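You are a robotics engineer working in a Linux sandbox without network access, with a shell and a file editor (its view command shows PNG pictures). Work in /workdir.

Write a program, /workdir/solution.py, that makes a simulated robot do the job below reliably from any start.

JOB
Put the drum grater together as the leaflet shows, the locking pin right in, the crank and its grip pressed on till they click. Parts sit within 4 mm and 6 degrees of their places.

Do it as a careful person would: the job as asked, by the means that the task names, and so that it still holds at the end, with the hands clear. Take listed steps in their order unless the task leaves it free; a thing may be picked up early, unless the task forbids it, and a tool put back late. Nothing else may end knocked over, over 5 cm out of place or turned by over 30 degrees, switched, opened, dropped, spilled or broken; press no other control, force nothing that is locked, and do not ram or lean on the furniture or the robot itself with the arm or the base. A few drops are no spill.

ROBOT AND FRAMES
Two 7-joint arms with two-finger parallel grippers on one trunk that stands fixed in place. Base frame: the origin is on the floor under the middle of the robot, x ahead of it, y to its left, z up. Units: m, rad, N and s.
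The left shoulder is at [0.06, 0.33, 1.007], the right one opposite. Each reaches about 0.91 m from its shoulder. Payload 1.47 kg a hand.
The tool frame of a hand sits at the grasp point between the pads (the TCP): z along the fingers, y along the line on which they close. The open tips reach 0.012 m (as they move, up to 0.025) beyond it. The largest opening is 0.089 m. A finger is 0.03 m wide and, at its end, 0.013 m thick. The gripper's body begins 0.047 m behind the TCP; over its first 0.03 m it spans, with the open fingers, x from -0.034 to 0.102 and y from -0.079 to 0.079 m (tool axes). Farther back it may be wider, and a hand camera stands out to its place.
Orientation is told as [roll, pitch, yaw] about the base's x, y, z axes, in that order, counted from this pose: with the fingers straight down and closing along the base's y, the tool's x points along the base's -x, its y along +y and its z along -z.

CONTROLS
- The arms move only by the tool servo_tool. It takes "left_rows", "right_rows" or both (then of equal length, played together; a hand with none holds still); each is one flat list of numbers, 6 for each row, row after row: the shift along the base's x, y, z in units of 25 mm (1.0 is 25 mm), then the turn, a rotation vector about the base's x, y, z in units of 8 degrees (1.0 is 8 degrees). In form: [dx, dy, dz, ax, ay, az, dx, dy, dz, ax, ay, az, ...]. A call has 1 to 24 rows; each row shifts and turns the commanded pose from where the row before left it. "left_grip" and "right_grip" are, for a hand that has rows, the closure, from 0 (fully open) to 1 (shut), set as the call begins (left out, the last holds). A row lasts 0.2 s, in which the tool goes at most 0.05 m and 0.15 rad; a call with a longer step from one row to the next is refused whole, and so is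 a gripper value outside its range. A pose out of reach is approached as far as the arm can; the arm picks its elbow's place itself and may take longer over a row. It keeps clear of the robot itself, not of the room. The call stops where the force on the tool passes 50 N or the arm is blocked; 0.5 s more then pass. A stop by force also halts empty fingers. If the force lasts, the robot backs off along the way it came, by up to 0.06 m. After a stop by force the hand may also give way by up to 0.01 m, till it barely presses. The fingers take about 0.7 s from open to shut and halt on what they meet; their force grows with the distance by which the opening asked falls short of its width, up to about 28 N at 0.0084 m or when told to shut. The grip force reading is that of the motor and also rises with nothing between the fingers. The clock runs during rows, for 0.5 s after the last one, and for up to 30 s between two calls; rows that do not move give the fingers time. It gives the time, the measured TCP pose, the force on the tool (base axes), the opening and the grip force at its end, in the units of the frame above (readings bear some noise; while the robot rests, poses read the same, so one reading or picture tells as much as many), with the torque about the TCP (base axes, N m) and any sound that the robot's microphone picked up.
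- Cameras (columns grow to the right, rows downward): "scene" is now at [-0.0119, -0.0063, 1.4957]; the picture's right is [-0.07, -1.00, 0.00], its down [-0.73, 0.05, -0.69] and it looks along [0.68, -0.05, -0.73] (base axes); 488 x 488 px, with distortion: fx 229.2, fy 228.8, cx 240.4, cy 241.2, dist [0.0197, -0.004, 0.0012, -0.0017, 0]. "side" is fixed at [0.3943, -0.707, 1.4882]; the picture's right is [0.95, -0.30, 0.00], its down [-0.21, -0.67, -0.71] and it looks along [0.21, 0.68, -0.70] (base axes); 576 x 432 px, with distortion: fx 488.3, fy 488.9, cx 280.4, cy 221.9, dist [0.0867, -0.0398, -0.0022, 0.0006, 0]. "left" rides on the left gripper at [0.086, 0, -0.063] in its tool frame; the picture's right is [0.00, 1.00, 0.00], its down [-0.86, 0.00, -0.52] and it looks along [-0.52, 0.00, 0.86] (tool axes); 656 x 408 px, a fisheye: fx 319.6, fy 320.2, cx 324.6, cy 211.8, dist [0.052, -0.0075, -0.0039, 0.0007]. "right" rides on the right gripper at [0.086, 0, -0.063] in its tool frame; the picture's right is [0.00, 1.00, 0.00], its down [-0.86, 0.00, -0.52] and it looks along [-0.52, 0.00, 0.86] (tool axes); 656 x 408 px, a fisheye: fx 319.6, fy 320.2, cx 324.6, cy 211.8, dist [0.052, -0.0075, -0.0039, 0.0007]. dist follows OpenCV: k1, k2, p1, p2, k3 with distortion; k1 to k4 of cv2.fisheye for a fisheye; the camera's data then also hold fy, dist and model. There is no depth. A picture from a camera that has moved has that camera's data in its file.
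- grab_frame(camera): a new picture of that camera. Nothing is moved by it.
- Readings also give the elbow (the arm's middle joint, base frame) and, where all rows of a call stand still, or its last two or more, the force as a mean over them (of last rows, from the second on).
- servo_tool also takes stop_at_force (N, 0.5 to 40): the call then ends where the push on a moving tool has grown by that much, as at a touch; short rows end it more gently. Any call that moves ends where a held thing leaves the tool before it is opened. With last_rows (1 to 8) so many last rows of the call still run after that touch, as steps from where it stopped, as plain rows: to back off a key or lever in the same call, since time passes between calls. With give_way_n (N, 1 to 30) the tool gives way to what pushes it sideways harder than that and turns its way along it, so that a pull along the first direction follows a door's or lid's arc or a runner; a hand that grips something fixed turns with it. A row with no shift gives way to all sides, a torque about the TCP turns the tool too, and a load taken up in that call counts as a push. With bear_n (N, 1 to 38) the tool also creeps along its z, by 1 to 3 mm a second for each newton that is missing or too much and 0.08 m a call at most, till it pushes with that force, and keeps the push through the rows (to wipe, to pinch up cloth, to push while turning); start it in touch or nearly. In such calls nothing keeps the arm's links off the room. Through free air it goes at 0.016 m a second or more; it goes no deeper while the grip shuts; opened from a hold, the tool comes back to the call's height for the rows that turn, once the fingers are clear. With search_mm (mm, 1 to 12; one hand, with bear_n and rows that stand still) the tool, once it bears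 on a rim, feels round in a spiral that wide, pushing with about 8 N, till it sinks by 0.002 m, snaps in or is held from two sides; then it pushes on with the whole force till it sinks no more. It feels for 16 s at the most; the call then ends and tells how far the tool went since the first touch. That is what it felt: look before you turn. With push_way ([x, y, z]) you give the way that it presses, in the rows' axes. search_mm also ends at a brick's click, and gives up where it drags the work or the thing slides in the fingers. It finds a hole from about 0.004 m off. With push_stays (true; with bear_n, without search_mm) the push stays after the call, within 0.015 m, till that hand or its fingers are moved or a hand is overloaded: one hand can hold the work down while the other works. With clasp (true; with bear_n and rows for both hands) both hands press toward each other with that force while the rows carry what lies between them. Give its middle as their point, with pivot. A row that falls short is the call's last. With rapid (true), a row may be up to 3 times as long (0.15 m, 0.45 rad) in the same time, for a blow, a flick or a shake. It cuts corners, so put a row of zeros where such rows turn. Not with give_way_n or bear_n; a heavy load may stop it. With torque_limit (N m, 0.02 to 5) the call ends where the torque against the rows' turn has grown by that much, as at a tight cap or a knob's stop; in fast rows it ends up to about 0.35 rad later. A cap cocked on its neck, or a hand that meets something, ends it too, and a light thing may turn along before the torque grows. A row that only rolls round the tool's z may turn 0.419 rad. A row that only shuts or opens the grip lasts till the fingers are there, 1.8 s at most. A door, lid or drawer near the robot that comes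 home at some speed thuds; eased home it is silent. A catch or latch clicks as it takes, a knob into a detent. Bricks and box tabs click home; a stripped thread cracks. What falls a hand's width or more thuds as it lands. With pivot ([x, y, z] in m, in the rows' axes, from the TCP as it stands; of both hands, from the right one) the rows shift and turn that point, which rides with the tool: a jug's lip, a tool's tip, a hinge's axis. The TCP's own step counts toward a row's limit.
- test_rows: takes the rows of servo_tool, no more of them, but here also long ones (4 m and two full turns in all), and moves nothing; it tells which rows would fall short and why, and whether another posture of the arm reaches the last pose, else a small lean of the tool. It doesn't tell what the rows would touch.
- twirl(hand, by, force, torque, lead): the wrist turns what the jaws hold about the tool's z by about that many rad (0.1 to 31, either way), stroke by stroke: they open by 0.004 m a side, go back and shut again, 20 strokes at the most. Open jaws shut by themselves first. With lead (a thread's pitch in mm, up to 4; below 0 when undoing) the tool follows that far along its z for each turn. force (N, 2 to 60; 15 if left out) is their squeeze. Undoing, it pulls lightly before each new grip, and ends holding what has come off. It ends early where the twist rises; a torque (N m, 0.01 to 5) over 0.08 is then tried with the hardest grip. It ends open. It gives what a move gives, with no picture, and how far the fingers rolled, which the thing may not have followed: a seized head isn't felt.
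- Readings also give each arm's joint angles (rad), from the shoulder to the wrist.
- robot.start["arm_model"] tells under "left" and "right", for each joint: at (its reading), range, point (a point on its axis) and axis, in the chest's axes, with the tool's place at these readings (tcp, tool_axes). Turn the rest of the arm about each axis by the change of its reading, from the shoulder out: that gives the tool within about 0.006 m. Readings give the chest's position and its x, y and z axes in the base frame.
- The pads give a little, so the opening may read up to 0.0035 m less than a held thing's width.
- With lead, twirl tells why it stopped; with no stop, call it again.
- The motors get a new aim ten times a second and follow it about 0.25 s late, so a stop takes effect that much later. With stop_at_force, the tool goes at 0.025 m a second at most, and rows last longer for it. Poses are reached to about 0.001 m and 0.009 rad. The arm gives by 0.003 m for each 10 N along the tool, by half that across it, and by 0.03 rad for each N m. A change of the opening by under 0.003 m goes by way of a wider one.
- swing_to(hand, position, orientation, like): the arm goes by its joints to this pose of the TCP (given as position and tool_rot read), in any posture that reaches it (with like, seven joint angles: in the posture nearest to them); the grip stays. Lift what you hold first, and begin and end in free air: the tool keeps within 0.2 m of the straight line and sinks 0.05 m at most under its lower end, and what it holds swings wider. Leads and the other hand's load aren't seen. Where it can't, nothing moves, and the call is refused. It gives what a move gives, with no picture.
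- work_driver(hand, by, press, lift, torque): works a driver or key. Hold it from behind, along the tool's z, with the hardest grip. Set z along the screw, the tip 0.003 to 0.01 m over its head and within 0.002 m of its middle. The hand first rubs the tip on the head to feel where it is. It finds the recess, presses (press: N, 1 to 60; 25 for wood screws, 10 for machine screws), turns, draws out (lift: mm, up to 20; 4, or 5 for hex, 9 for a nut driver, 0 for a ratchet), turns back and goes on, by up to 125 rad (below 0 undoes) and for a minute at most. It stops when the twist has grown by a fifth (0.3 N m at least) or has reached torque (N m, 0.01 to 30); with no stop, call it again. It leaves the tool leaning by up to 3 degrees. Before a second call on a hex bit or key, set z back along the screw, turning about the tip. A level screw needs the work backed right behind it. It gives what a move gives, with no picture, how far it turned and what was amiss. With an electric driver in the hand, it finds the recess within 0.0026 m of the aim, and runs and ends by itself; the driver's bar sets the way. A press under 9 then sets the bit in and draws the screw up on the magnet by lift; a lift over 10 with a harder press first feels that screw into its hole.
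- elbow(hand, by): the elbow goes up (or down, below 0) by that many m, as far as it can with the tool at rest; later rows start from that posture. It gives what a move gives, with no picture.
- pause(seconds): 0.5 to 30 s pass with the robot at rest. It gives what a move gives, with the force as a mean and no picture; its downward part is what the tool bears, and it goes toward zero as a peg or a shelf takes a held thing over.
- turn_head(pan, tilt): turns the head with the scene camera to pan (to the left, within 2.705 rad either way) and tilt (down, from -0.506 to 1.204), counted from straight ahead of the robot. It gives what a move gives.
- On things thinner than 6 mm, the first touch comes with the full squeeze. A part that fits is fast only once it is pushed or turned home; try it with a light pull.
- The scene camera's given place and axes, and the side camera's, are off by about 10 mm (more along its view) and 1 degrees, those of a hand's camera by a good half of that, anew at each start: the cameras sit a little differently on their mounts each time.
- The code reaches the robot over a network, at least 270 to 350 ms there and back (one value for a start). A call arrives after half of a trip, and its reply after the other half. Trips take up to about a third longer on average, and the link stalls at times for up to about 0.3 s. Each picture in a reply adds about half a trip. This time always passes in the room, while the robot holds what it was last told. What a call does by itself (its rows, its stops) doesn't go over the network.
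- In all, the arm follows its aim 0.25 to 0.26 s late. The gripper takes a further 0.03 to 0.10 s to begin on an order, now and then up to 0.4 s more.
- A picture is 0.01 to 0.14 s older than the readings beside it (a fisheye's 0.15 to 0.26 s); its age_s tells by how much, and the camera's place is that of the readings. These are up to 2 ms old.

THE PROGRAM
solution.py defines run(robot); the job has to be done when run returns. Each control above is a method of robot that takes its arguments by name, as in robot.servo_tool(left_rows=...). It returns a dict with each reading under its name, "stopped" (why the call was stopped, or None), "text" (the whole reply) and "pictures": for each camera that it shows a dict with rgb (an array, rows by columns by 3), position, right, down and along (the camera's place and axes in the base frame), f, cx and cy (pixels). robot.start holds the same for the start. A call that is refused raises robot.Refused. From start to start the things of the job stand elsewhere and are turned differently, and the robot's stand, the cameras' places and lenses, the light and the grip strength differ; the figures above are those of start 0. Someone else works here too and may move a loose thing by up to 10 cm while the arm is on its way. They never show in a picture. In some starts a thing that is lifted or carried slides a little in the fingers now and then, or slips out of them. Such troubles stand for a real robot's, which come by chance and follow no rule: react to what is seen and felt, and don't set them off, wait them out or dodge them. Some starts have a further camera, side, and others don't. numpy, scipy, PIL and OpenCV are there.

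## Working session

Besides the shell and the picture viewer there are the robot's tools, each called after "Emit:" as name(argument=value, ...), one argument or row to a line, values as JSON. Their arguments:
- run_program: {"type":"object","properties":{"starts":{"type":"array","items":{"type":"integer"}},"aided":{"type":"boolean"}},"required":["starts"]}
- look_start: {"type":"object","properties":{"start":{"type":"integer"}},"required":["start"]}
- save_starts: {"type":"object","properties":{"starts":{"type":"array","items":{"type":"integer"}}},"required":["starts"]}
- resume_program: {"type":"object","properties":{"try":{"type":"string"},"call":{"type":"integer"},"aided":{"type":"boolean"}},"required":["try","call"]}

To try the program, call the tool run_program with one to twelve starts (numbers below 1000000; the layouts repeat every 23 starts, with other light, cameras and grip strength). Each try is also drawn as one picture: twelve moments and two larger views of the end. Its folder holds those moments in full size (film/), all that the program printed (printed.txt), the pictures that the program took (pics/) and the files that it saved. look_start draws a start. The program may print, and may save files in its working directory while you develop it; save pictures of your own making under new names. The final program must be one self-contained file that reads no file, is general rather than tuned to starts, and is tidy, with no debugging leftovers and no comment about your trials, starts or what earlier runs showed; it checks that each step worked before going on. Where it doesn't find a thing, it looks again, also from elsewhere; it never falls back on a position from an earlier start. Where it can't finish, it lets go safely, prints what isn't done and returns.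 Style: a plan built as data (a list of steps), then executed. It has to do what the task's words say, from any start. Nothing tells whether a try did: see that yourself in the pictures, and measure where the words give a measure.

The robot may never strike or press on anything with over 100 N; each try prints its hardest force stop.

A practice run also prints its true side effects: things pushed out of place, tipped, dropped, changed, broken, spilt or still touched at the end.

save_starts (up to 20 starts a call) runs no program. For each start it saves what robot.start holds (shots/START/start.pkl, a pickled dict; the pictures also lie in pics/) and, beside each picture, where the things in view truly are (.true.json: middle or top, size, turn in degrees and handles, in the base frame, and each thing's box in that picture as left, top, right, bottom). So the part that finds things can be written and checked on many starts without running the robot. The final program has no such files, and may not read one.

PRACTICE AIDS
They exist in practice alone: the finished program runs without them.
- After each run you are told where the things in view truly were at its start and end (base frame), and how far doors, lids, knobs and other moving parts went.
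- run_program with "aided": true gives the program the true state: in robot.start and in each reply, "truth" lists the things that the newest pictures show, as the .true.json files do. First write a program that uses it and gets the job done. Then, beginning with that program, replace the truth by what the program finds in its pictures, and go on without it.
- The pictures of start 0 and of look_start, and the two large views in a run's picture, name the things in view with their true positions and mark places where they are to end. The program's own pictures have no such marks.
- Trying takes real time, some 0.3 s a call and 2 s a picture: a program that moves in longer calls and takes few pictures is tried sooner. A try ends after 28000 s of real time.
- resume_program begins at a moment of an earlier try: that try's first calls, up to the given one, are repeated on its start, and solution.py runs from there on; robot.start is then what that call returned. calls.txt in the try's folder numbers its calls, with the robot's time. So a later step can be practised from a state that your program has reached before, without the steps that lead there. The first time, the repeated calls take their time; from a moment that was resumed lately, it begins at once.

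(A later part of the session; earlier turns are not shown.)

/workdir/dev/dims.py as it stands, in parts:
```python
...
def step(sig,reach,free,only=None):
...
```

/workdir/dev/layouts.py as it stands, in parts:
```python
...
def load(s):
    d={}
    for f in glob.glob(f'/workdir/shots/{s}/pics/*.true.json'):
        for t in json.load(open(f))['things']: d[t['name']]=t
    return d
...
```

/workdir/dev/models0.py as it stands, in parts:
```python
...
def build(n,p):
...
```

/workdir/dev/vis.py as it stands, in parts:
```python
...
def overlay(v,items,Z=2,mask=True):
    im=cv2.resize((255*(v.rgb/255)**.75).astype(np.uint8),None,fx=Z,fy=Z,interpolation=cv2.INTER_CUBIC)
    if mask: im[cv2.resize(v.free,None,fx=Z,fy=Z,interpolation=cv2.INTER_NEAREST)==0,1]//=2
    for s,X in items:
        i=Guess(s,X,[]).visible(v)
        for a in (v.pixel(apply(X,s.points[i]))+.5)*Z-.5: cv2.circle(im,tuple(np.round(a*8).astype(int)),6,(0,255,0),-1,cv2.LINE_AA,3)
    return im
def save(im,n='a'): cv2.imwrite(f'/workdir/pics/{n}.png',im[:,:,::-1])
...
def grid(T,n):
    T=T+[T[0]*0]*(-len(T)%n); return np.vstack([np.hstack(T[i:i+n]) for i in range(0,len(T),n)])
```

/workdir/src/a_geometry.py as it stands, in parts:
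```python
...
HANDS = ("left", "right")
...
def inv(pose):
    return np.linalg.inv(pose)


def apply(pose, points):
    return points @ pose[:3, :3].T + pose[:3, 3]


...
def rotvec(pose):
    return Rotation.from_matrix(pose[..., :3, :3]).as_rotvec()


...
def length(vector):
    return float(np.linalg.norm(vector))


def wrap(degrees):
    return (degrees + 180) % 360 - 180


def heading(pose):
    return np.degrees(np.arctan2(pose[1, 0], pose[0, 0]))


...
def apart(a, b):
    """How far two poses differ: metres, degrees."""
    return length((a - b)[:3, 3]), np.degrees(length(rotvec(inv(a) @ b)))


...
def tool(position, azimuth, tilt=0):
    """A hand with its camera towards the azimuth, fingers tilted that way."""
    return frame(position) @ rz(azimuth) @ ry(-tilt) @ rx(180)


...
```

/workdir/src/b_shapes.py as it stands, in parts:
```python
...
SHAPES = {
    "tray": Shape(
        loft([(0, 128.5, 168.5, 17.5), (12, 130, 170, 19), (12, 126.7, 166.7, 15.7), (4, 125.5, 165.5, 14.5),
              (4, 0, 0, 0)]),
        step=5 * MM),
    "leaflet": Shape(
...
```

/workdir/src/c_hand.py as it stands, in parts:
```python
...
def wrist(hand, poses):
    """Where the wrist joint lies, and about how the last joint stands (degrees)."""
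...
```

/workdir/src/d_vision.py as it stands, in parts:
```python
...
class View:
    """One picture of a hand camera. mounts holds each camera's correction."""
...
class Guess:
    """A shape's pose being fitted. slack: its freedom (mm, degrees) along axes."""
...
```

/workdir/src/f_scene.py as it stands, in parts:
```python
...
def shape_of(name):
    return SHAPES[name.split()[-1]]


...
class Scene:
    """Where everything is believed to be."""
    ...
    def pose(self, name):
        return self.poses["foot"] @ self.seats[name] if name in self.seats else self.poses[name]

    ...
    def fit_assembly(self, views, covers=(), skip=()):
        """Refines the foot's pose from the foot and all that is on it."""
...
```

```bash
cd /workdir; cat dev/vis.py; cat dev/t14.py; cat dev/t15.py; ls /tmp/scene*.pkl | wc -l; ls runs | tail -5; cat runs/020_start45/printed.txt | head -30
```

```text
import sys,pickle,glob,time
for f in sorted(glob.glob('/workdir/src/[a-i]_*.py')): exec(compile(open(f).read(),f,'exec'))
np.set_printoptions(precision=2,suppress=True,linewidth=170)
def loadlog(s): return pickle.load(open(glob.glob(f'/workdir/runs/0[12][90]_start{s}/log.pkl')[0],'rb'))
def truths(L):
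    T={t['name']:t for l in L for t in l['truth']}; X={}
    for name,t in T.items():
        n=name.split()[-1]; c=np.array(t['centre'])
        if n=='pin': X[n]=frame(c)@rz(t['yaw']+90)
        elif n=='drum': X[n]=frame(c)@rz(T['drum tray']['yaw'])
        elif n=='grip': X[n]=frame(c)@rz(T['crank tray']['yaw'])
        elif n=='crank': X[n]=frame(c)@rz(t['yaw']-90)@rx(90)
        elif n=='tray': X[name]=frame([c[0],c[1],0.74])@rz(t['yaw'])
        elif n in SHAPES: X[n]=frame([c[0],c[1],t['foot_top_z'][0]])@rz(t['yaw'])
    return X
def getviews(L):
    M={h:np.eye(4) for h in HANDS}
    return M,[View(l['pic'],l['hand'],l['tool'],l['w'],M) for l in L]
def shp(n): return SHAPES[n.split()[-1]]
def overlay(v,items,Z=2,mask=True):
    im=cv2.resize((255*(v.rgb/255)**.75).astype(np.uint8),None,fx=Z,fy=Z,interpolation=cv2.INTER_CUBIC)
    if mask: im[cv2.resize(v.free,None,fx=Z,fy=Z,interpolation=cv2.INTER_NEAREST)==0,1]//=2
    for s,X in items:
        i=Guess(s,X,[]).visible(v)
        for a in (v.pixel(apply(X,s.points[i]))+.5)*Z-.5: cv2.circle(im,tuple(np.round(a*8).astype(int)),6,(0,255,0),-1,cv2.LINE_AA,3)
    return im
def save(im,n='a'): cv2.imwrite(f'/workdir/pics/{n}.png',im[:,:,::-1])
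def crop(v,s,X,size=330,draw=True,r=None):
    c=apply(X,s.middle); p=v.pixel(c); r=r or 1.15*s.radius/length(c-v.eye)*330; Z=size/(2*r)
    A=np.array([[Z,0,size/2-Z*p[0]],[0,Z,size/2-Z*p[1]]]); im=cv2.warpAffine((255*(v.rgb/255)**.7).astype(np.uint8),A,(size,size),flags=cv2.INTER_CUBIC)
    if draw:
        for a in v.pixel(apply(X,s.points[Guess(s,X,[]).visible(v)]))@A[:,:2].T+A[:,2]: cv2.circle(im,tuple(np.round(a*8).astype(int)),7,(0,255,0),-1,cv2.LINE_AA,3)
    return im
def grid(T,n):
    T=T+[T[0]*0]*(-len(T)%n); return np.vstack([np.hstack(T[i:i+n]) for i in range(0,len(T),n)])
from vis import *
def err(n,P,x):
    part=PARTS.get(n); tw=part.twins if part else HALF_TURNS
    b=min((x@t for t in tw),key=lambda y:apart(P,y)[1]); return (P-b)[:3,3]*1e3,apart(P,b)[1]
if __name__=='__main__':
  for s in map(int,sys.argv[1:]):
    L=loadlog(s); M,V=getviews(L); X=truths(L); t=time.time(); S=Scene(M); S.take_in(V); A=S.atlas(V); out=[]
    for n in PARTS:
        if n!='foot' and not S.find(n,A): out.append('MISSING '+n)
    S.calibrate(V)
    for n in PARTS:
        if n in S.poses:
            e,a=err(n,S.poses[n],X[n]); out.append(f'{n[:3]} {e[0]:.1f} {e[1]:.1f}'+(f' z{e[2]:.1f}' if abs(e[2])>1.2 else '')+(f' A{a:.0f}' if a>2.5 else ''))
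    h=[hollowness(PARTS[n],S.poses[n],V)-hollowness(PARTS[n],S.poses[n]@PARTS[n].double,V) for n in ('column','grip') if n in S.poses]
    print(s,f'{time.time()-t:.0f}s','|'.join(out),np.round(h),flush=True); pickle.dump((S.poses,S.footprints,S.cradles,M),open(f'/tmp/scene{s}.pkl','wb'))
from vis import *
def show(m):
    P=S.poses[m.part]@m.grasp.pick; Q=m.target@m.grasp.hold
    f=lambda T:f'{np.degrees(np.arccos(-T[2,2])):.0f}/{wrist(m.hand,T)[1]:.0f}/{length(wrist(m.hand,T)[0]-SHOULDER[m.hand])*1e3:.0f}'
    return f"{m.part[:3]}{'' if m.final else '*'} {m.hand[0]} c{m.cost:.1f} {f(P)}>{f(Q)}"+(' ROLL' if apart(m.grasp.pick,m.grasp.hold)[1]>1 else '')
for s in map(int,sys.argv[1:]):
    poses,fp,cr,M=pickle.load(open(f'/tmp/scene{s}.pkl','rb')); S=Scene(M); S.poses,S.footprints,S.cradles=poses,fp,cr; PL=Planner(S); out=[]; t=time.time()
    try:
        for k in range(8):
            m,path=PL.foot_move(PLAN[1:])
            if m is None: break
            m=PL.unblocking(m); out.append(show(m)+(f' [{m.target[:2,3]} {heading(m.target):.0f} {len(path)} {"pinch" if m.grasp.width else ""}]' if m.final else '')); S.poses[m.part]=m.target
        for st in PLAN[1:]:
            for k in range(6):
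                m=PL.next_move(st)
                if not m.final or m.cost>4: out.append(show(m))
                S.poses[m.part]=m.target
                if m.final: S.seats[st.part]=inv(S.poses['foot'])@PL.seat(st); break
    except Setback as e: out.append('FAIL '+str(e))
    print(s%23,f'{time.time()-t:.0f}s',' | '.join(out),flush=True)
23
020_start41
020_start42
020_start43
020_start44
020_start45
```

```bash
cd /workdir; ls runs/020_start45 runs/018* | head -40; head -20 runs/020_start45/calls.txt | cut -c1-200; grep -l test_rows runs/*/calls.txt | head -3; grep -h -B1 -A1 test_rows runs/*/calls.txt | head -6 | cut -c1-160; python -c "
import pickle
L=pickle.load(open('runs/020_start45/log.pkl','rb'))
for t in L[3]['truth']: print(t)
"; df -h . | tail -1
```

```text
runs/018_start0:
calls.txt
film
film.png
pics
printed.txt
solution.py

runs/020_start45:
calls.txt
film
film.png
log.pkl
pics
printed.txt
solution.py
1 3.3 s servo_tool
2 3.7 s grab_frame
3 4.2 s grab_frame
4 7.2 s servo_tool
5 7.5 s grab_frame
6 8.1 s grab_frame
7 10.7 s servo_tool
8 11.0 s grab_frame
9 11.5 s grab_frame
10 13.9 s servo_tool
11 14.2 s grab_frame
12 14.7 s grab_frame
runs/018_start0/calls.txt
1 0.2 s test_rows
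2 0.7 s test_rows
3 1.1 s test_rows
4 1.5 s test_rows
5 1.8 s test_rows
6 3.5 s elbow
{'name': 'grater foot', 'centre': [0.768, -0.069, 0.762], 'size': [0.2, 0.13, 0.044], 'yaw': 21.0, 'tilt': 0, 'foot_top_z': [0.74, 0.784]}
{'name': 'catch tub', 'centre': [0.744, 0.24, 0.769], 'size': [0.056, 0.108, 0.05], 'yaw': 57.0, 'tilt': 0, 'foot_top_z': [0.744, 0.794]}
{'name': 'grater column', 'centre': [0.578, -0.015, 0.788], 'size': [0.03, 0.03, 0.096], 'yaw': -162.0, 'tilt': 0, 'foot_top_z': [0.74, 0.836]}
{'name': 'grater housing', 'centre': [0.517, -0.153, 0.8], 'size': [0.088, 0.058, 0.12], 'yaw': 10.0, 'tilt': 0, 'foot_top_z': [0.74, 0.86]}
{'name': 'locking pin', 'centre': [0.57, 0.106, 0.752], 'size': [0.015, 0.015, 0.082], 'yaw': -88.0, 'tilt': 90, 'foot_top_z': [0.744, 0.759]}
{'name': 'grater drum', 'centre': [0.644, 0.189, 0.767], 'size': [0.046, 0.046, 0.135], 'yaw': 90.0, 'tilt': 90, 'foot_top_z': [0.744, 0.79]}
{'name': 'feed hopper', 'centre': [0.721, -0.231, 0.757], 'size': [0.092, 0.058, 0.034], 'yaw': 174.0, 'tilt': 0, 'foot_top_z': [0.74, 0.774]}
{'name': 'food pusher', 'centre': [0.678, -0.485, 0.785], 'size': [0.035, 0.035, 0.082], 'yaw': -79.0, 'tilt': 0, 'foot_top_z': [0.744, 0.826]}
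{'name': 'grater crank', 'centre': [0.547, -0.439, 0.756], 'size': [0.085, 0.023, 0.046], 'yaw': 11.0, 'tilt': 90, 'foot_top_z': [0.744, 0.767]}
{'name': 'crank grip', 'centre': [0.545, -0.538, 0.756], 'size': [0.023, 0.023, 0.038], 'yaw': 100.0, 'tilt': 90, 'foot_top_z': [0.744, 0.767]}
{'name': 'drum tray', 'centre': [0.659, 0.184, 0.746], 'size': [0.26, 0.34, 0.012], 'yaw': -88.0, 'tilt': 0, 'foot_top_z': [0.74, 0.752]}
{'name': 'crank tray', 'centre': [0.646, -0.457, 0.746], 'size': [0.26, 0.34, 0.012], 'yaw': -79.0, 'tilt': 0, 'foot_top_z': [0.74, 0.752]}
/dev/vda        252G  2.1G   80G   3% /
```

```bash
cd /workdir; cat > dev/wrap.py <<'EOF'


# ---- DEV WRAPPER (not part of the final program)
import pickle as _pk, os as _os, time as _tm, traceback as _tb, copy as _cp
np.set_printoptions(precision=1, suppress=True, linewidth=200)
_LOG = open('log.txt', 'w'); _D = dict(n=0, t=0, truth={}, depth=0, job=None, views=0, tag='')
def _log(*a): print(f"{_D['n']:3d} {_D['t']:5.0f}s", '  ' * _D['depth'] + ' '.join(map(str, a)), file=_LOG, flush=True)
class _Robot:
    def __init__(s, r): s.r = r; s.Refused = r.Refused; s.start = r.start; s.note(r.start)
    def note(s, rep):
        for t in rep.get('truth') or []: _D['truth'][t['name']] = dict(t, n=_D['n'])
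        _D['t'] = rep.get('time', _D['t'])
    def __getattr__(s, k):
        def f(**a):
            try: rep = getattr(s.r, k)(**a)
            except s.r.Refused as e: _D['n'] += 1; _log('REFUSED', k, e); raise
            _D['n'] += 1; s.note(rep)
            if k == 'test_rows':
                if 'fall short' in rep['text']: _log('. test', rep['text'][:200].replace('\n', ' '))
            elif k not in ('grab_frame', 'pause'):
                hs = [h for h in HANDS if h + '_rows' in a or a.get('hand') == h]
                o = {x: (np.round(v, 2).tolist()) for x, v in a.items() if not x.endswith('_rows') and x != 'hand' and k == 'servo_tool'}
                extra = [l for l in rep['text'].splitlines() if l.startswith('heard') or 'since the first' in l or 'felt' in l]
                _log('.', k[:5], *[f"{h[0]}x{len(a.get(h + '_rows', [])) // 6} p{np.array(rep[h + '_position']) * 1e3} F{np.array(rep[h + '_ft_force'])} w{rep[h + '_grip_width'] * 1e3:.1f}" for h in hs], o or '', (rep['stopped'] or '')[:150], *extra)
            return rep
        return f
def _true(name):
    for k, t in _D['truth'].items():
        if k.split()[-1] == name: return t
def _err(name, pose):
    t = _true(name)
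    if t is None or name not in PARTS: return ''
    c = apply(pose, SHAPES[name].middle)
    yaw = heading(pose) - t['yaw']
    return f"err{(c - t['centre']) * 1e3} yaw{(yaw + 45) % 90 - 45:.1f} tilt{t['tilt']} (truth of {t['n']})"
def _show(a):
    if isinstance(a, Move):
        job = _D['job']; P = job.scene.poses.get(a.part, a.target) @ a.grasp.pick; Q = a.target @ a.grasp.hold
        f = lambda T: f'{np.degrees(np.arccos(-T[2,2])):.0f}/{wrist(a.hand,T)[1]:.0f}/{length(wrist(a.hand,T)[0]-SHOULDER[a.hand])*1e3:.0f}'
        return f"<{a.part}{'' if a.final else '*'} {a.hand[0]} c{a.cost:.1f} {f(P)}>{f(Q)} to{a.target[:3,3]*1e3} {heading(a.target):.0f}" + (' ROLL>' if apart(a.grasp.pick, a.grasp.hold)[1] > 1 else '>')
    if isinstance(a, Step): return a.part
    if isinstance(a, (str, bool, np.bool_, int)): return str(a)
    if isinstance(a, float): return f'{a:.2f}'
    if isinstance(a, Guess): return f'score{a.score:.2f} seen{a.seen:.0f}'
    return ''
def _trace(cls, name, after=None):
    f = getattr(cls, name, None)
    if f is None: return
    def g(self, *a, **k):
        if not after: _log(name, *map(_show, a))
        _D['depth'] += 1; old = _D['tag']; t0 = _tm.process_time()
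        if cls is Job: _D['tag'] = name + ' ' + ' '.join(x.part if hasattr(x, 'part') else x for x in a if isinstance(x, (str, Move, Step)))
        try: r = f(self, *a, **k)
        except Setback as e:
            if not getattr(e, 'told', 0): e.told = 1; _log('SETBACK', e)
            raise
        finally: _D['depth'] -= 1; _D['tag'] = old
        if after: _log(name, *map(_show, a), '->', after(self, r, *a), f'[{_tm.process_time() - t0:.0f}s]')
        return r
    setattr(cls, name, g)
for _n in 'attempt survey approach close_on pick line_up carry release set_down key_in home_in brace hang_crank inspect let_go review search recover'.split(): _trace(Job, _n)
_trace(Job, 'push', lambda s, r, *a: f'{r:.1f}')
_trace(Scene, 'confirm', lambda s, r, n, *a: f'{r} ' + _err(n, s.poses[n]))
_trace(Scene, 'find', lambda s, r, n, *a: f'{r} ' + (_err(n, s.poses[n]) if r else ''))
_trace(Scene, 'sits', lambda s, r, n, *a: f'{r} ' + (_err(n, s.pose(n)) if n in s.seats else ''))
_trace(Scene, 'refit_foot', lambda s, r, *a: f"{s.poses['foot'][:2,3]*1e3} {heading(s.poses['foot']):.1f} " + _err('foot', s.poses['foot']))
_trace(Scene, 'fit_assembly', lambda s, r, *a: _show(r) + ' ' + _err('foot', s.poses['foot']))
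_trace(Scene, 'fit_held', lambda s, r, n, h, v, *a: f'score{r[1]:.2f} d{(apply(r[0], SHAPES[n].middle) - apply(h, SHAPES[n].middle))*1e3} r{np.degrees(rotvec(r[0] @ inv(h)))} ' + _err(n, v.tool @ r[0]))
_trace(Planner, 'next_move', lambda s, r, *a: _show(r))
_trace(Planner, 'foot_move', lambda s, r, *a: _show(r[0]))
_view_init = View.__init__
def _vi(s, picture, hand, tool_pose, opening, mounts):
    _view_init(s, picture, hand, tool_pose, opening, mounts); s.raw = (dict(picture), hand, tool_pose, opening, mounts)
View.__init__ = _vi
View.__reduce__ = lambda s: (_mkview, s.raw)
def _mkview(*a): return View(*a)
_rig_view = Rig.view
def _rv(s, hand, reply):
    v = _rig_view(s, hand, reply); job = _D['job']
    with open('views.pkl', 'ab') as f:
        _pk.dump(dict(pic=v.raw[0], hand=hand, tool=v.tool, w=v.opening, mounts=_cp.deepcopy(s.mounts), n=_D['n'], tag=_D['tag'], truth=reply.get('truth'),
                      poses=dict(job.scene.poses) if job else {}, seats=dict(job.scene.seats) if job else {}, loads=dict(job.loads) if job else {}), f)
    v.index = _D['views']; _log(f"view#{_D['views']} {hand}"); _D['views'] += 1
    return v
Rig.view = _rv
_attempt = Job.attempt
def _at(s, step, *a):
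    _D['job'] = s
    _pk.dump(dict(step=step.part, poses=s.scene.poses, seats=s.scene.seats, footprints=s.scene.footprints, cradles=s.scene.cradles, mounts=s.rig.mounts, aim=s.rig.aim,
                  views={n: [v.raw[:4] for v in vs if hasattr(v, 'raw')] for n, vs in s.scene.views.items()}, reading={k: v for k, v in s.rig.reading.items() if k != 'pictures'}), open(f"state_{_D['n']}_{step.part}.pkl", 'wb'))
    return _attempt(s, step, *a)
Job.attempt = _at
_run = run
def run(robot):
    if _RESUME:
        st = _pk.load(open(_RESUME, 'rb')); init = Job.__init__
        def _init(s, r):
            v = Rig.view; Rig.view = lambda *a: None
            r.start = dict(st['reading'], **r.start); init(s, r); Rig.view = v; s.first_views = []
            s.rig.mounts.update(st['mounts']); s.rig.aim = st['aim']; made = {}
            s.scene.poses, s.scene.seats, s.scene.footprints, s.scene.cradles = st['poses'], st['seats'], st['footprints'], st['cradles']
            s.scene.views = {n: [made.get(id(v[0])) or made.setdefault(id(v[0]), View(*v, s.rig.mounts)) for v in vs] for n, vs in st['views'].items()}
        Job.__init__ = _init; _D['n'] = int(_RESUME.split('_')[-2])
        at0 = Job.attempt; on = []
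        def _skip(s, step, *a):
            if step.part == st['step']: on.append(1)
            return at0(s, step, *a) if on else True
        Job.attempt = _skip
    try: _run(_Robot(robot))
    except Exception: _log(_tb.format_exc()); print(_tb.format_exc()[-600:])
    _log('END')
EOF
cat > build.sh <<'EOF'
#!/bin/bash
# build.sh [dev [resume-state]] : concatenates src into solution.py
cd /workdir
cat src/[a-z]_*.py > solution.py
if [ "$1" = dev ]; then cat dev/wrap.py >> solution.py; echo "_RESUME = '$2'" >> solution.py; fi
python -c "import ast;ast.parse(open('solution.py').read())" && wc -l solution.py
EOF
chmod +x build.sh; ./build.sh dev; tail -c 200 src/a_geometry.py; head -c 200 src/b_shapes.py
```

```text
1815 solution.py
ep, np.hypot(length(lean), twist) / spin))))
    return [frame(start[:3, 3] + way * s, (turn(lean * s) @ start @ turn(UP * twist * s))[:3, :3])
            for s in np.arange(1, count + 1) / count]


# ------------------------------------------------------------------ shapes

def loft(rings, place=np.eye(4), arc=5):
    """Rings stacked along z: (z, radius) or (z, half x, half y, corner radius).""
```

Emit:
run_program(
  starts=[11,17],
  aided=true,
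)

```text
start 11: the program ran to its end; ended at 380 s after 210 calls; force stops 0; side effects: none; picture: runs/021_start11/film.png
truly, at the start (base frame, m): grater foot middle [0.5, -0.023, 0.762], turned -81.0 degrees; catch tub middle [0.677, 0.314, 0.769], turned -35.0 degrees; grater column middle [0.463, 0.363, 0.792], turned 161.0 degrees; grater housing middle [0.628, -0.358, 0.804], turned -145.0 degrees; locking pin middle [0.486, 0.187, 0.752], turned -97.0 degrees; grater drum middle [0.572, 0.258, 0.767], turned 3.0 degrees; feed hopper middle [0.703, -0.018, 0.757], turned -150.0 degrees; food pusher middle [0.667, -0.178, 0.781], turned 128.0 degrees; grater crank middle [0.5, -0.368, 0.756], turned -1.0 degrees; crank grip middle [0.477, -0.465, 0.756], turned 89.0 degrees; drum tray middle [0.587, 0.251, 0.746], turned -97.0 degrees; crank tray middle [0.593, -0.407, 0.746], turned -91.0 degrees
truly, at the end (base frame, m): grater foot middle [0.5, -0.023, 0.762], turned -81.0 degrees; catch tub middle [0.49, 0.034, 0.781], turned -81.0 degrees; grater column middle [0.504, -0.047, 0.804], turned 99.0 degrees; grater housing middle [0.504, -0.046, 0.88], turned -81.0 degrees; locking pin middle [0.487, -0.05, 0.835], turned -81.0 degrees; grater drum middle [0.503, -0.043, 0.885], turned -109.0 degrees; feed hopper middle [0.703, -0.018, 0.757], turned -150.0 degrees; food pusher middle [0.667, -0.178, 0.781], turned 128.0 degrees; grater crank middle [0.5, -0.368, 0.756], turned -1.0 degrees; crank grip middle [0.477, -0.465, 0.756], turned 87.0 degrees; crank tray middle [0.593, -0.407, 0.746], turned -91.0 degrees; drum tray middle [0.588, 0.252, 0.746], turned -97.0 degrees
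Setback with the drum: the drum does not sit right
Setback with the drum: the drum was not found
Setback with the drum: the drum was not found
Setback with the drum: the drum was not found
Setback with the drum: the drum was not found
Not done: drum, crank, grip, hopper, pusher

start 17: the program ran to its end; ended at 352 s after 203 calls; force stops 0; side effects: none; picture: runs/021_start17/film.png
truly, at the start (base frame, m): grater foot middle [0.519, 0.04, 0.762], turned -169.0 degrees; catch tub middle [0.731, 0.124, 0.765], turned 138.0 degrees; grater column middle [0.403, 0.413, 0.788], turned -2.0 degrees; grater housing middle [0.759, -0.155, 0.804], turned -170.0 degrees; locking pin middle [0.495, 0.273, 0.752], turned -91.0 degrees; grater drum middle [0.574, 0.352, 0.767], turned 83.0 degrees; feed hopper middle [0.754, -0.02, 0.757], turned 110.0 degrees; food pusher middle [0.411, -0.107, 0.781], turned 122.0 degrees; grater crank middle [0.523, -0.2, 0.756], turned 2.0 degrees; crank grip middle [0.506, -0.297, 0.756], turned 99.0 degrees; crank tray middle [0.619, -0.232, 0.746], turned -88.0 degrees; drum tray middle [0.589, 0.347, 0.746], turned -91.0 degrees
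truly, at the end (base frame, m): grater foot middle [0.519, 0.04, 0.762], turned -169.0 degrees; catch tub middle [0.575, 0.051, 0.781], turned -168.0 degrees; grater column middle [0.495, 0.035, 0.804], turned 11.0 degrees; grater housing middle [0.496, 0.036, 0.88], turned -169.0 degrees; locking pin middle [0.495, 0.273, 0.752], turned -91.0 degrees; grater drum middle [0.574, 0.352, 0.767], turned 83.0 degrees; feed hopper middle [0.754, -0.02, 0.757], turned 110.0 degrees; food pusher middle [0.411, -0.107, 0.781], turned 122.0 degrees; grater crank middle [0.523, -0.2, 0.756], turned 2.0 degrees; crank grip middle [0.506, -0.297, 0.756], turned -178.0 degrees; drum tray middle [0.589, 0.347, 0.746], turned -91.0 degrees; crank tray middle [0.619, -0.232, 0.746], turned -88.0 degrees
Setback with the pin: the right arm can't get there
Setback with the pin: the right arm can't get there
Setback with the pin: the right arm can't get there
Setback with the pin: the right arm can't get there
Setback with the pin: the right arm can't get there
Not done: pin, drum, crank, grip, hopper, pusher
```

```bash
cd /workdir; cut -c1-230 runs/021_start11/log.txt | head -190
```

```text
  0     0s view#0 left
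  0     0s view#1 right
  0     0s attempt foot
  0     0s   let_go
  0     0s   survey
  3     5s     . servo lx16 p[ 560.2  191.5 1011.4] F[ 0.1  0.7 -0.5] w88.6 rx16 p[ 559.4 -192.3 1010.7] F[-0.1  0.1  0. ] w89.1 {'left_grip': 0.0, 'right_grip': 0.0} 
  5     6s     view#2 left
  6     6s     view#3 right
  9    12s     . servo lx11 p[ 689.   164.5 1009.6] F[ 0.2  0.1 -0.9] w88.6 rx11 p[ 689.1 -164.1 1010.7] F[ 0.4  0.9 -0.6] w89.1 {'left_grip': 0.0, 'right_grip': 0.0} 
 11    13s     view#4 left
 12    13s     view#5 right
 15    18s     . servo lx9 p[ 686.2  415.9 1009.1] F[-0.3  0.2 -0.1] w88.6 rx9 p[ 685.9 -415.  1009.2] F[-0.3 -0.9 -0.2] w89.1 {'left_grip': 0.0, 'right_grip': 0.0} 
 17    19s     view#6 left
 18    19s     view#7 right
 21    24s     . servo lx8 p[ 467.7  411.  1008.2] F[ 0.1 -0.2 -0.4] w88.6 rx8 p[ 467.9 -412.3 1009.9] F[-0.3 -0.7  0.1] w89.1 {'left_grip': 0.0, 'right_grip': 0.0} 
 23    26s     view#8 left
 24    26s     view#9 right
 24    26s     find tub  -> True err[-0.4  1.2  0. ] yaw-0.7 tilt0 (truth of 24) [1s]
 24    26s     find column  -> True err[0.1 1.1 0. ] yaw-0.5 tilt0 (truth of 24) [1s]
 24    26s     find housing  -> True err[ 0.1 -0.7 -0. ] yaw0.0 tilt0 (truth of 24) [2s]
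 24    26s     find pin  -> True err[ 0.8  1.8 -0.4] yaw2.2 tilt90 (truth of 24) [2s]
 24    26s     find drum  -> True err[0.6 1.  0.4] yaw-9.8 tilt90 (truth of 24) [2s]
 24    26s     find crank  -> True err[-0.8  0.8 -0.3] yaw-1.2 tilt90 (truth of 24) [2s]
 24    26s     find grip  -> True err[-0.4  0.4 -0.3] yaw2.0 tilt90 (truth of 24) [1s]
 24    26s     find hopper  -> True err[0.2 0.8 0. ] yaw-0.6 tilt0 (truth of 24) [1s]
 24    26s     find pusher  -> True err[-0.4  1.1  0. ] yaw1.0 tilt0 (truth of 24) [1s]
 24    26s   foot_move  ->  [1s]
 24    26s attempt tub
 24    26s   next_move tub -> <tub l c1.0 0/-124/542>0/-137/449 to[491.   34.9 756. ] 99> [0s]
 24    26s   approach <tub l c1.0 0/-124/542>0/-137/449 to[491.   34.9 756. ] 99>
 26    62s     . servo lx24 p[676.4 317.6 934.6] F[ 0.6 -0.2  1.2] w70.0 {'left_grip': 0.21} 
 27    64s     . servo lx4 p[675.6 316.4 858.3] F[ 0.5 -0.4 -0.1] w70.0 {'left_grip': 0.21} 
 29    65s     view#10 left
 29    65s     confirm tub  -> True err[-0.  1. -0.] yaw-0.4 tilt0 (truth of 29) [1s]
 29    65s   pick <tub l c1.0 0/-124/542>0/-137/449 to[491.   34.9 756. ] 99>
 29    65s     close_on left tub  
 30    70s       . servo lx13 p[677.1 315.8 795.3] F[ 0.3 -1.   1.1] w70.0 {'stop_at_force': 10} 
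 31    72s       . servo lx1 p[678.1 315.7 796.3] F[-0.1  0.2  2.6] w55.8 {'left_grip': 1.0} 
 32    73s     . servo lx3 p[678.3 316.4 816.1] F[-0.2  0.2  0.2] w55.8  
 32    73s   carry <tub l c1.0 0/-124/542>0/-137/449 to[491.   34.9 756. ] 99>
 34    77s     . servo lx14 p[494.   36.6 849.3] F[0.3 0.4 0.4] w55.8  
 34    77s   line_up <tub l c1.0 0/-124/542>0/-137/449 to[491.   34.9 756. ] 99> 
 36    79s     view#11 left
 36    79s     fit_held tub   -> score0.61 d[-0.1  0.4  0.8] r[0.3 0.2 0.2] err[ 1.   0.8 -0.5] yaw-0.3 tilt0 (truth of 36) [1s]
 36    79s     fit_assembly  -> score0.56 seen629 err[0.6 0.4 0.8] yaw0.2 tilt0 (truth of 36) [0s]
 36    79s   home_in tub left  
 37    84s       . servo lx13 p[492.1  33.6 808.6] F[0.3 0.4 1.4] w55.8 {'stop_at_force': 10} 
 37    84s     push left   6 1.50 10 -> -0.5 [0s]
 37    84s   release left
 38    85s     . servo lx1 p[491.9  33.4 807.5] F[ 0.6 -0.2 -0.1] w71.8 {'left_grip': 0.19} 
 39    87s     . servo lx8 p[491.4  33.1 872.8] F[-0.3  0.2  0.4] w71.8  
 39    87s   inspect tub left
 41    89s     view#12 left
 41    89s       fit_assembly  -> score0.62 seen637 err[0.5 0.2 0.8] yaw0.1 tilt0 (truth of 41) [0s]
 41    89s     sits tub  -> True err[1.3 0.5 0. ] yaw0.1 tilt0 (truth of 41) [0s]
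 41    89s attempt column
 41    89s   next_move column -> <column l c0.9 0/-114/337>0/-131/514 to[504.3 -46.5 756. ] 99> [0s]
 41    89s   approach <column l c0.9 0/-114/337>0/-131/514 to[504.3 -46.5 756. ] 99>
 43    93s     . servo lx12 p[464.4 367.  900.3] F[ 0.1 -0.6  0.1] w43.9 {'left_grip': 0.51} 
 45    95s     view#13 left
 45    95s     confirm column  -> True err[0.3 1.1 0. ] yaw-0.4 tilt0 (truth of 45) [0s]
 45    95s   pick <column l c0.9 0/-114/337>0/-131/514 to[504.3 -46.5 756. ] 99>
 45    95s     close_on left column  
 46   100s       . servo lx15 p[462.6 361.4 835.6] F[ 1.2  1.  -0.5] w43.9 {'stop_at_force': 10} 
 47   101s       . servo lx1 p[462.6 361.2 835.5] F[-0.1 -0.2  1.3] w30.0 {'left_grip': 1.0} 
 48   102s     . servo lx3 p[462.8 361.4 855.5] F[ 0.   0.1 -1.4] w30.0  
 48   102s   carry <column l c0.9 0/-114/337>0/-131/514 to[504.3 -46.5 756. ] 99>
 50   108s     . servo lx18 p[501.3 -49.7 891.1] F[ 0.7  0.5 -2.3] w30.0  
 50   108s   line_up <column l c0.9 0/-114/337>0/-131/514 to[504.3 -46.5 756. ] 99> 
 52   109s     view#14 left
 52   109s     fit_held column   -> score0.74 d[-0.8  0.5  0.8] r[-0.3  0.1  0.3] err[ 2.1  0.7 -0.9] yaw-0.0 tilt0 (truth of 52) [0s]
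 52   109s     fit_assembly  -> score0.58 seen577 err[0.5 0.5 0.8] yaw0.3 tilt0 (truth of 52) [0s]
 52   109s   home_in column left  
 53   114s       . servo lx17 p[501.1 -47.3 847.4] F[ 1.5  0.8 -0.2] w30.0 {'stop_at_force': 10} 
 53   114s     push left   28 1.50 10 -> -0.9 [0s]
 53   114s   release left
 54   116s     . servo lx1 p[500.  -47.3 846.4] F[-0.2 -0.3 -0.5] w45.6 {'left_grip': 0.48} 
 55   118s     . servo lx7 p[499.5 -47.5 913.5] F[-0.9  0.8 -0.2] w45.6  
 55   118s   inspect column left
 57   119s     view#15 left
 57   119s       fit_assembly  -> score0.61 seen594 err[0.6 0.3 0.8] yaw0.2 tilt0 (truth of 57) [0s]
 57   119s     sits column  -> True err[1.4 0.6 0. ] yaw0.2 tilt0 (truth of 57) [0s]
 57   119s attempt housing
 57   119s   next_move housing -> <housing r c1.1 0/142/504>0/113/487 to[504.4 -46.4 820. ] -81> [0s]
 57   119s   approach <housing r c1.1 0/142/504>0/113/487 to[504.4 -46.4 820. ] -81>
 59   126s     . servo lx24 p[ 473.2  318.6 1007.6] F[0.4 0.9 0.2] w45.6  
 60   128s     . servo lx6 p[ 465.8  409.8 1007.8] F[-0.4  0.5 -0.4] w45.6  
 62   135s     . servo rx23 p[ 626.9 -359.1  930.9] F[ 0.   0.1 -0.1] w58.0 {'right_grip': 0.35} 
 64   136s     view#16 right
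 64   136s     confirm housing  -> True err[-0.4  0.3 -0. ] yaw-0.2 tilt0 (truth of 64) [0s]
 64   136s   pick <housing r c1.1 0/142/504>0/113/487 to[504.4 -46.4 820. ] -81>
 64   136s     close_on right housing  
 65   140s       . servo rx13 p[ 627.6 -358.   867. ] F[ 0.5 -0.1  0. ] w58.0 {'stop_at_force': 10} 
 66   142s       . servo rx1 p[ 627.6 -357.5  867.3] F[ 0.2  0.6 -0.6] w44.3 {'right_grip': 1.0} 
 67   144s     . servo rx3 p[ 628.6 -358.3  887.2] F[-0.3  0.4 -1.9] w44.3  
 67   144s   carry <housing r c1.1 0/142/504>0/113/487 to[504.4 -46.4 820. ] -81>
 69   148s     . servo rx17 p[504.8 -46.7 990.2] F[-0.1  0.1 -1.6] w44.3  
 69   148s   line_up <housing r c1.1 0/142/504>0/113/487 to[504.4 -46.4 820. ] -81> 
 71   150s     view#17 right
 71   150s     fit_held housing   -> score0.58 d[-1.6  0.7  0.3] r[-0.3  0.2  0.1] err[-1.2  0.7 -0.9] yaw0.3 tilt0 (truth of 71) [1s]
 71   150s     fit_assembly  -> score0.61 seen245 err[-1.1  0.8  0.8] yaw-0.2 tilt0 (truth of 71) [0s]
 71   150s   home_in housing right  
 72   155s       . servo rx17 p[503.  -46.9 943.3] F[-0.9 -0.2  1.4] w44.3 {'stop_at_force': 10} 
 72   155s     push right   32 1.50 10 -> -0.3 [0s]
 72   155s   release right
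 73   157s     . servo rx1 p[502.7 -46.8 942.2] F[ 0.1 -0.5 -0.7] w60.5 {'right_grip': 0.32} 
 74   159s     . servo rx8 p[ 503.4  -48.  1007.2] F[0.1 0.7 0.1] w60.5  
 74   159s   inspect housing right
 76   161s     view#18 right
 76   161s       fit_assembly  -> score0.62 seen272 err[-1.9  1.1  0.8] yaw0.1 tilt0 (truth of 76) [0s]
 76   161s     sits housing  -> True err[-2.1  0.4  0. ] yaw0.1 tilt0 (truth of 76) [0s]
 76   161s attempt pin
 76   161s   next_move pin -> <pin r c1.5 18/-115/541>18/-150/348 to[487.1 -48.  835.5] 9> [0s]
 76   161s   approach <pin r c1.5 18/-115/541>18/-150/348 to[487.1 -48.  835.5] 9>
 78   168s     . servo rx24 p[ 455.4  116.5 1007.6] F[-0.8 -0.7 -0.2] w29.4 {'right_grip': 0.67} 
 79   173s     . servo rx20 p[436.1 193.9 835.3] F[ 0.4 -0.8 -0.5] w29.4 {'right_grip': 0.67} 
 81   174s     view#19 right
 81   174s     confirm pin  -> True err[ 1.1  1.3 -0.4] yaw0.6 tilt90 (truth of 81) [0s]
 81   174s   pick <pin r c1.5 18/-114/543>18/-150/348 to[487.1 -48.  835.5] 9>
 81   174s     close_on right pin  
 82   179s       . servo rx15 p[453.4 192.9 772.3] F[-1.8 -0.6  3.7] w29.4 {'stop_at_force': 10} 
 83   180s       . servo rx1 p[454.3 192.1 772.6] F[ 0.5 -0.1  4.5] w15.7 {'right_grip': 1.0} 
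 84   182s     . servo rx3 p[453.6 190.7 790.4] F[-0.6 -0.9  0.2] w15.7  
 84   182s   carry <pin r c1.5 18/-114/543>18/-150/348 to[487.1 -48.  835.5] 9>
 86   188s     . servo rx24 p[383.  -63.1 855.1] F[ 0.5  0.4 -0.6] w15.7  
 86   188s   line_up <pin r c1.5 18/-114/543>18/-150/348 to[487.1 -48.  835.5] 9> 
 88   190s     view#20 right
 88   190s     fit_held pin   -> score0.53 d[-0.7  0.5 -0.4] r[-0.2  0.2 -0.4] err[0.  0.6 0.1] yaw0.6 tilt90 (truth of 88) [0s]
 88   190s     fit_assembly  -> score0.64 seen302 err[1.1 1.1 0.8] yaw-0.0 tilt0 (truth of 88) [0s]
 88   190s   home_in pin right  
 89   196s       . servo rx23 p[456.4 -54.6 856.4] F[-1.  -0.5  0.8] w15.7 {'stop_at_force': 7} stopped in row 23 (right hand): the force on the tool changed by as much as was asked; the commanded pose now lies on the row's line, 
 89   196s     push right   47 1.50 7 -> 0.7 [0s]
 89   196s   release right
 90   198s     . servo rx1 p[456.7 -55.  855.6] F[ 0.1  0.9 -0.6] w31.5 {'right_grip': 0.64} 
 91   200s     . servo rx7 p[437.3 -57.6 917.5] F[-0.5  0.1 -0.1] w31.5  
 91   200s   inspect pin right
 93   201s     view#21 right
 93   201s       fit_assembly  -> score0.65 seen530 err[1.  1.  0.8] yaw0.1 tilt0 (truth of 93) [0s]
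 93   201s     sits pin  -> True err[2.  2.  0.5] yaw0.1 tilt92 (truth of 93) [0s]
 93   201s attempt drum
 93   201s   next_move drum -> <drum l c1.1 0/84/444>0/135/479 to[504.8 -46.  886.3] -81> [0s]
 93   201s   approach <drum l c1.1 0/84/444>0/135/479 to[504.8 -46.  886.3] -81>
 95   208s     . servo rx24 p[ 458.  -319.3 1010.1] F[ 0.   0.  -0.3] w31.5  
 96   211s     . servo rx8 p[ 466.4 -411.8 1010.1] F[-0.3 -0.3  0.4] w31.5  
 98   216s     . servo lx20 p[579.  319.5 839.7] F[-0.4  0.5  0.2] w60.8 {'left_grip': 0.32} 
100   218s     view#22 left
100   218s     confirm drum  -> True err[ 0.2 -0.  -0.6] yaw-0.3 tilt90 (truth of 100) [1s]
100   218s   pick <drum l c1.1 0/84/446>0/135/479 to[504.8 -46.  886.3] -81>
100   218s     close_on left drum  
101   223s       . servo lx14 p[582.6 322.4 775. ] F[-0.3 -0.1  0.9] w60.8 {'stop_at_force': 10} 
102   225s       . servo lx1 p[582.6 322.5 775.2] F[ 1.1 -0.6 -0.6] w46.0 {'left_grip': 1.0} 
103   226s     . servo lx3 p[581.2 322.9 794.2] F[-0.2  0.6 -1.8] w46.0  
103   226s   carry <drum l c1.1 0/84/446>0/135/479 to[504.8 -46.  886.3] -81>
105   231s     . servo lx17 p[474.  143.2 893. ] F[ 0.5 -0.6 -1.8] w46.0  
105   231s   line_up <drum l c1.1 0/84/446>0/135/479 to[504.8 -46.  886.3] -81> 
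107   232s     view#23 left
107   232s     fit_held drum   -> score0.62 d[ 0.7  0.6 -0. ] r[ 0.   0.6 -0.1] err[1.1 1.4 0.5] yaw-19.5 tilt90 (truth of 107) [0s]
107   232s     fit_assembly  -> score0.77 seen122 err[0.6 0.4 0.8] yaw0.2 tilt0 (truth of 107) [0s]
107   232s   home_in drum left  
108   239s       . servo lx24 p[489.2  45.7 893.6] F[-0.2  0.7 -2.1] w46.0 {'stop_at_force': 8} 
109   242s       . servo lx8 p[494.2  15.8 894.4] F[-0.3  1.6 -2.3] w46.0 {'stop_at_force': 8} 
109   242s     push left   82 1.50 8 -> -0.3 [0s]
109   242s   release left
110   243s     . servo lx1 p[494.7  14.6 895.2] F[-0.3 -0.2 -0.2] w62.5 {'left_grip': 0.3} 
111   245s     . servo lx7 p[493.6  16.2 958.3] F[ 1.1 -0.3  0.1] w62.5  
111   245s   inspect drum left
113   246s     view#24 left
113   246s       fit_assembly  -> score0.59 seen697 err[0.4 0.8 0.8] yaw-0.0 tilt0 (truth of 113) [0s]
113   246s     sits drum  -> False err[ 1.2 -3.2  1.3] yaw28.0 tilt90 (truth of 113) [0s]
113   246s     SETBACK the drum does not sit right
113   246s   let_go
113   246s   survey
116   254s     . servo lx24 p[ 550.9  162.5 1012.5] F[-0.8 -0.4 -1. ] w88.7 rx24 p[ 560.9 -192.  1011.3] F[-0.3  0.2 -0.3] w88.7 {'left_grip': 0.0, 'right_grip': 0.0} 
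117   256s     . servo lx5 p[ 561.4  191.1 1013. ] F[-0.3  1.2 -0.2] w88.7 rx5 p[ 560.9 -192.  1011.2] F[ 0.5 -0.1  0.3] w88.7 {'left_grip': 0.0, 'right_grip': 0.0} 
119   257s     view#25 left
120   257s     view#26 right
123   262s     . servo lx11 p[ 689.4  164.2 1008.4] F[ 0.9  0.3 -0.5] w88.7 rx11 p[ 688.  -164.1 1009.3] F[-0.5  0.1 -0.3] w88.7 {'left_grip': 0.0, 'right_grip': 0.0} 
125   264s     view#27 left
126   264s     view#28 right
129   269s     . servo lx9 p[ 685.2  416.7 1009. ] F[ 0.5  0.4 -0.5] w88.7 rx9 p[ 684.7 -415.9 1009.4] F[-1.4  0.5  0.4] w88.7 {'left_grip': 0.0, 'right_grip': 0.0} 
131   270s     view#29 left
132   270s     view#30 right
135   275s     . servo lx8 p[ 465.8  409.6 1009.5] F[ 0.4  0.4 -0.1] w88.7 rx8 p[ 467.3 -413.1 1008.8] F[-0.2  0.7 -1. ] w88.7 {'left_grip': 0.0, 'right_grip': 0.0} 
137   276s     view#31 left
138   276s     view#32 right
138   276s     find drum  -> False  [2s]
138   276s     find crank  -> True err[-0.2  0.7 -0.3] yaw-0.7 tilt90 (truth of 138) [2s]
138   276s     find grip  -> True err[ 0.2  0.3 -0.3] yaw2.1 tilt90 (truth of 138) [0s]
138   276s     find hopper  -> True err[-0.   0.9  0. ] yaw-0.4 tilt0 (truth of 138) [1s]
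138   276s     find pusher  -> True err[-0.5  1.1  0. ] yaw-0.0 tilt0 (truth of 138) [1s]
```

View /workdir/runs/021_start11/film.png

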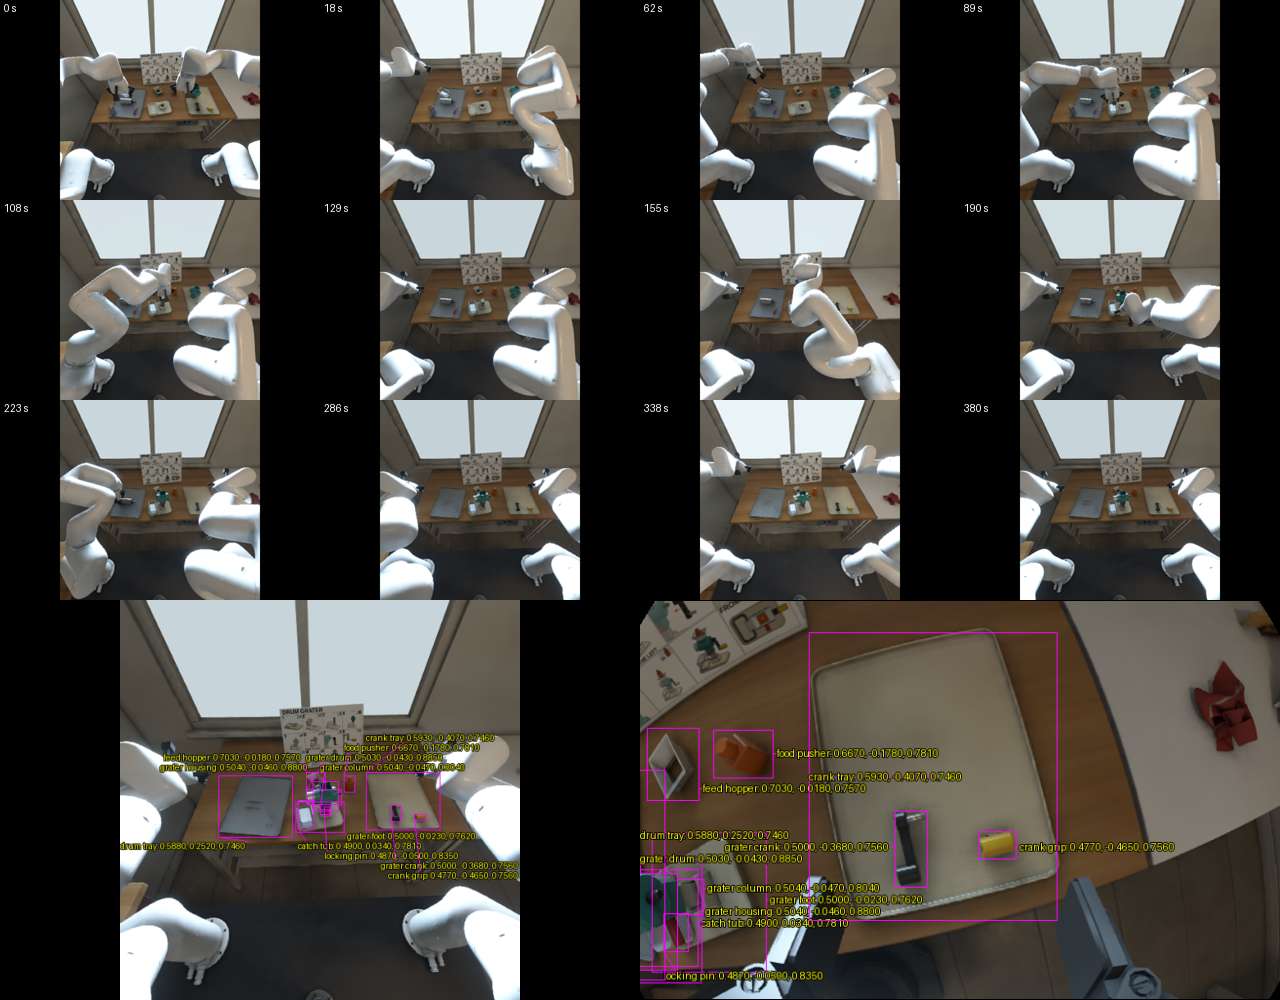

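```bash
cd /workdir; cat >> dev/vis.py <<'EOF'
def loadviews(run):
    L=[]
    with open(glob.glob(f'/workdir/runs/{run}/views.pkl')[0],'rb') as f:
        while True:
            try: L.append(pickle.load(f))
            except EOFError: return L
def mk(l,M=None): return View(l['pic'],l['hand'],l['tool'],l['w'],M or l['mounts'])
def scene_of(l):
    S=Scene(l['mounts']); S.poses,S.seats=dict(l['poses']),dict(l['seats']); return S
def shot(l,Z=1,draw=True):
    v=mk(l); S=scene_of(l); items=[(shape_of(n),S.pose(n)) for n in {*S.poses,*S.seats} if n not in [a for a,_ in l['loads'].values()] and n in PARTS]
    items+=[(SHAPES[n],v.tool@h) for hand,(n,h) in l['loads'].items() if hand==v.hand]
    im=overlay(v,items if draw else [],Z,False); cv2.putText(im,f"{l['n']} {l['tag']}",(5,15),0,.5,(255,255,0),1); return im
EOF
cat > dev/sv.py <<'EOF'
from vis import *
# sv.py run Z draw idx...
L=loadviews(sys.argv[1]); Z=int(sys.argv[2]); save(grid([shot(L[int(i)],Z,sys.argv[3]=='1') for i in sys.argv[4:]],2 if Z==1 else 1))
EOF
cd dev; python sv.py 021_start11 1 0 20 21 23 24; grep -n -A12 "attempt pin" ../runs/021_start17/log.txt | cut -c1-330; python -c "
from vis import *
L=loadviews('021_start11'); l=L[24]; S=scene_of(l); v=mk(l)
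g=S.fit_assembly([v],covers=[('drum',S.pose('drum'))],skip=['drum']); f=S.poses['foot']
for sl in (1.5,3):
  G=Guess(SHAPES['drum'],f@S.seats['drum'],[v],(sl,)+(1.5,)*5,f[:3,:3],apply(f,g.shape.triangles)); fit([G],(4,3,2,1.3,1)); print(G.score,G.seen,(inv(f)@G.pose)[:3,3]*1e3)
"
```

```text
112: 76   157s attempt pin
113- 76   157s   next_move pin -> <pin r c2.4 18/-119/610>21/-51/534 to[493.5  50.2 835.5] -78> [0s]
114- 76   157s   approach <pin r c2.4 18/-119/610>21/-51/534 to[493.5  50.2 835.5] -78>
115- 77   157s     . test right hand would fall short: row 17, 18, 19, 20, 21, 22, 23, 24 (row 17: the arm would meet the other arm; short by 0.005 m and 0.07 rad; another posture of the arm reaches the last pose)
116- 79   162s     . servo rx13 p[ 451.  -331.1 1050.4] F[-0.8  0.3 -0.6] w59.2  
117- 80   167s     . swing rx0 p[ 449.9 -330.4 1050.2] F[-0.8  0.5 -0.5] w59.2  
118- 81   167s     . test right hand would fall short: row 16, 17, 18, 19, 20, 21, 22, 23, 24 (row 16: the arm would meet the other arm; short by 0.016 m and 0.0 rad; another posture of the arm reaches the last pose)
119- 81   167s     SETBACK the right arm can't get there
120- 81   167s   let_go
121- 81   167s   survey
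122- 84   172s     . servo lx16 p[ 561.7  190.5 1013.8] F[-0.3 -0.9 -1. ] w89.0 rx16 p[ 559.5 -192.2 1010.6] F[0.1 0.5 0. ] w88.7 {'left_grip': 0.0, 'right_grip': 0.0} 
123- 86   173s     view#19 left
124- 87   173s     view#20 right
0.6195043227116963 141.57412651777526 [ 20.22   0.01 145.19]
0.6379298454353912 141.75426725610328 [ 19.53  -0.03 145.99]
```

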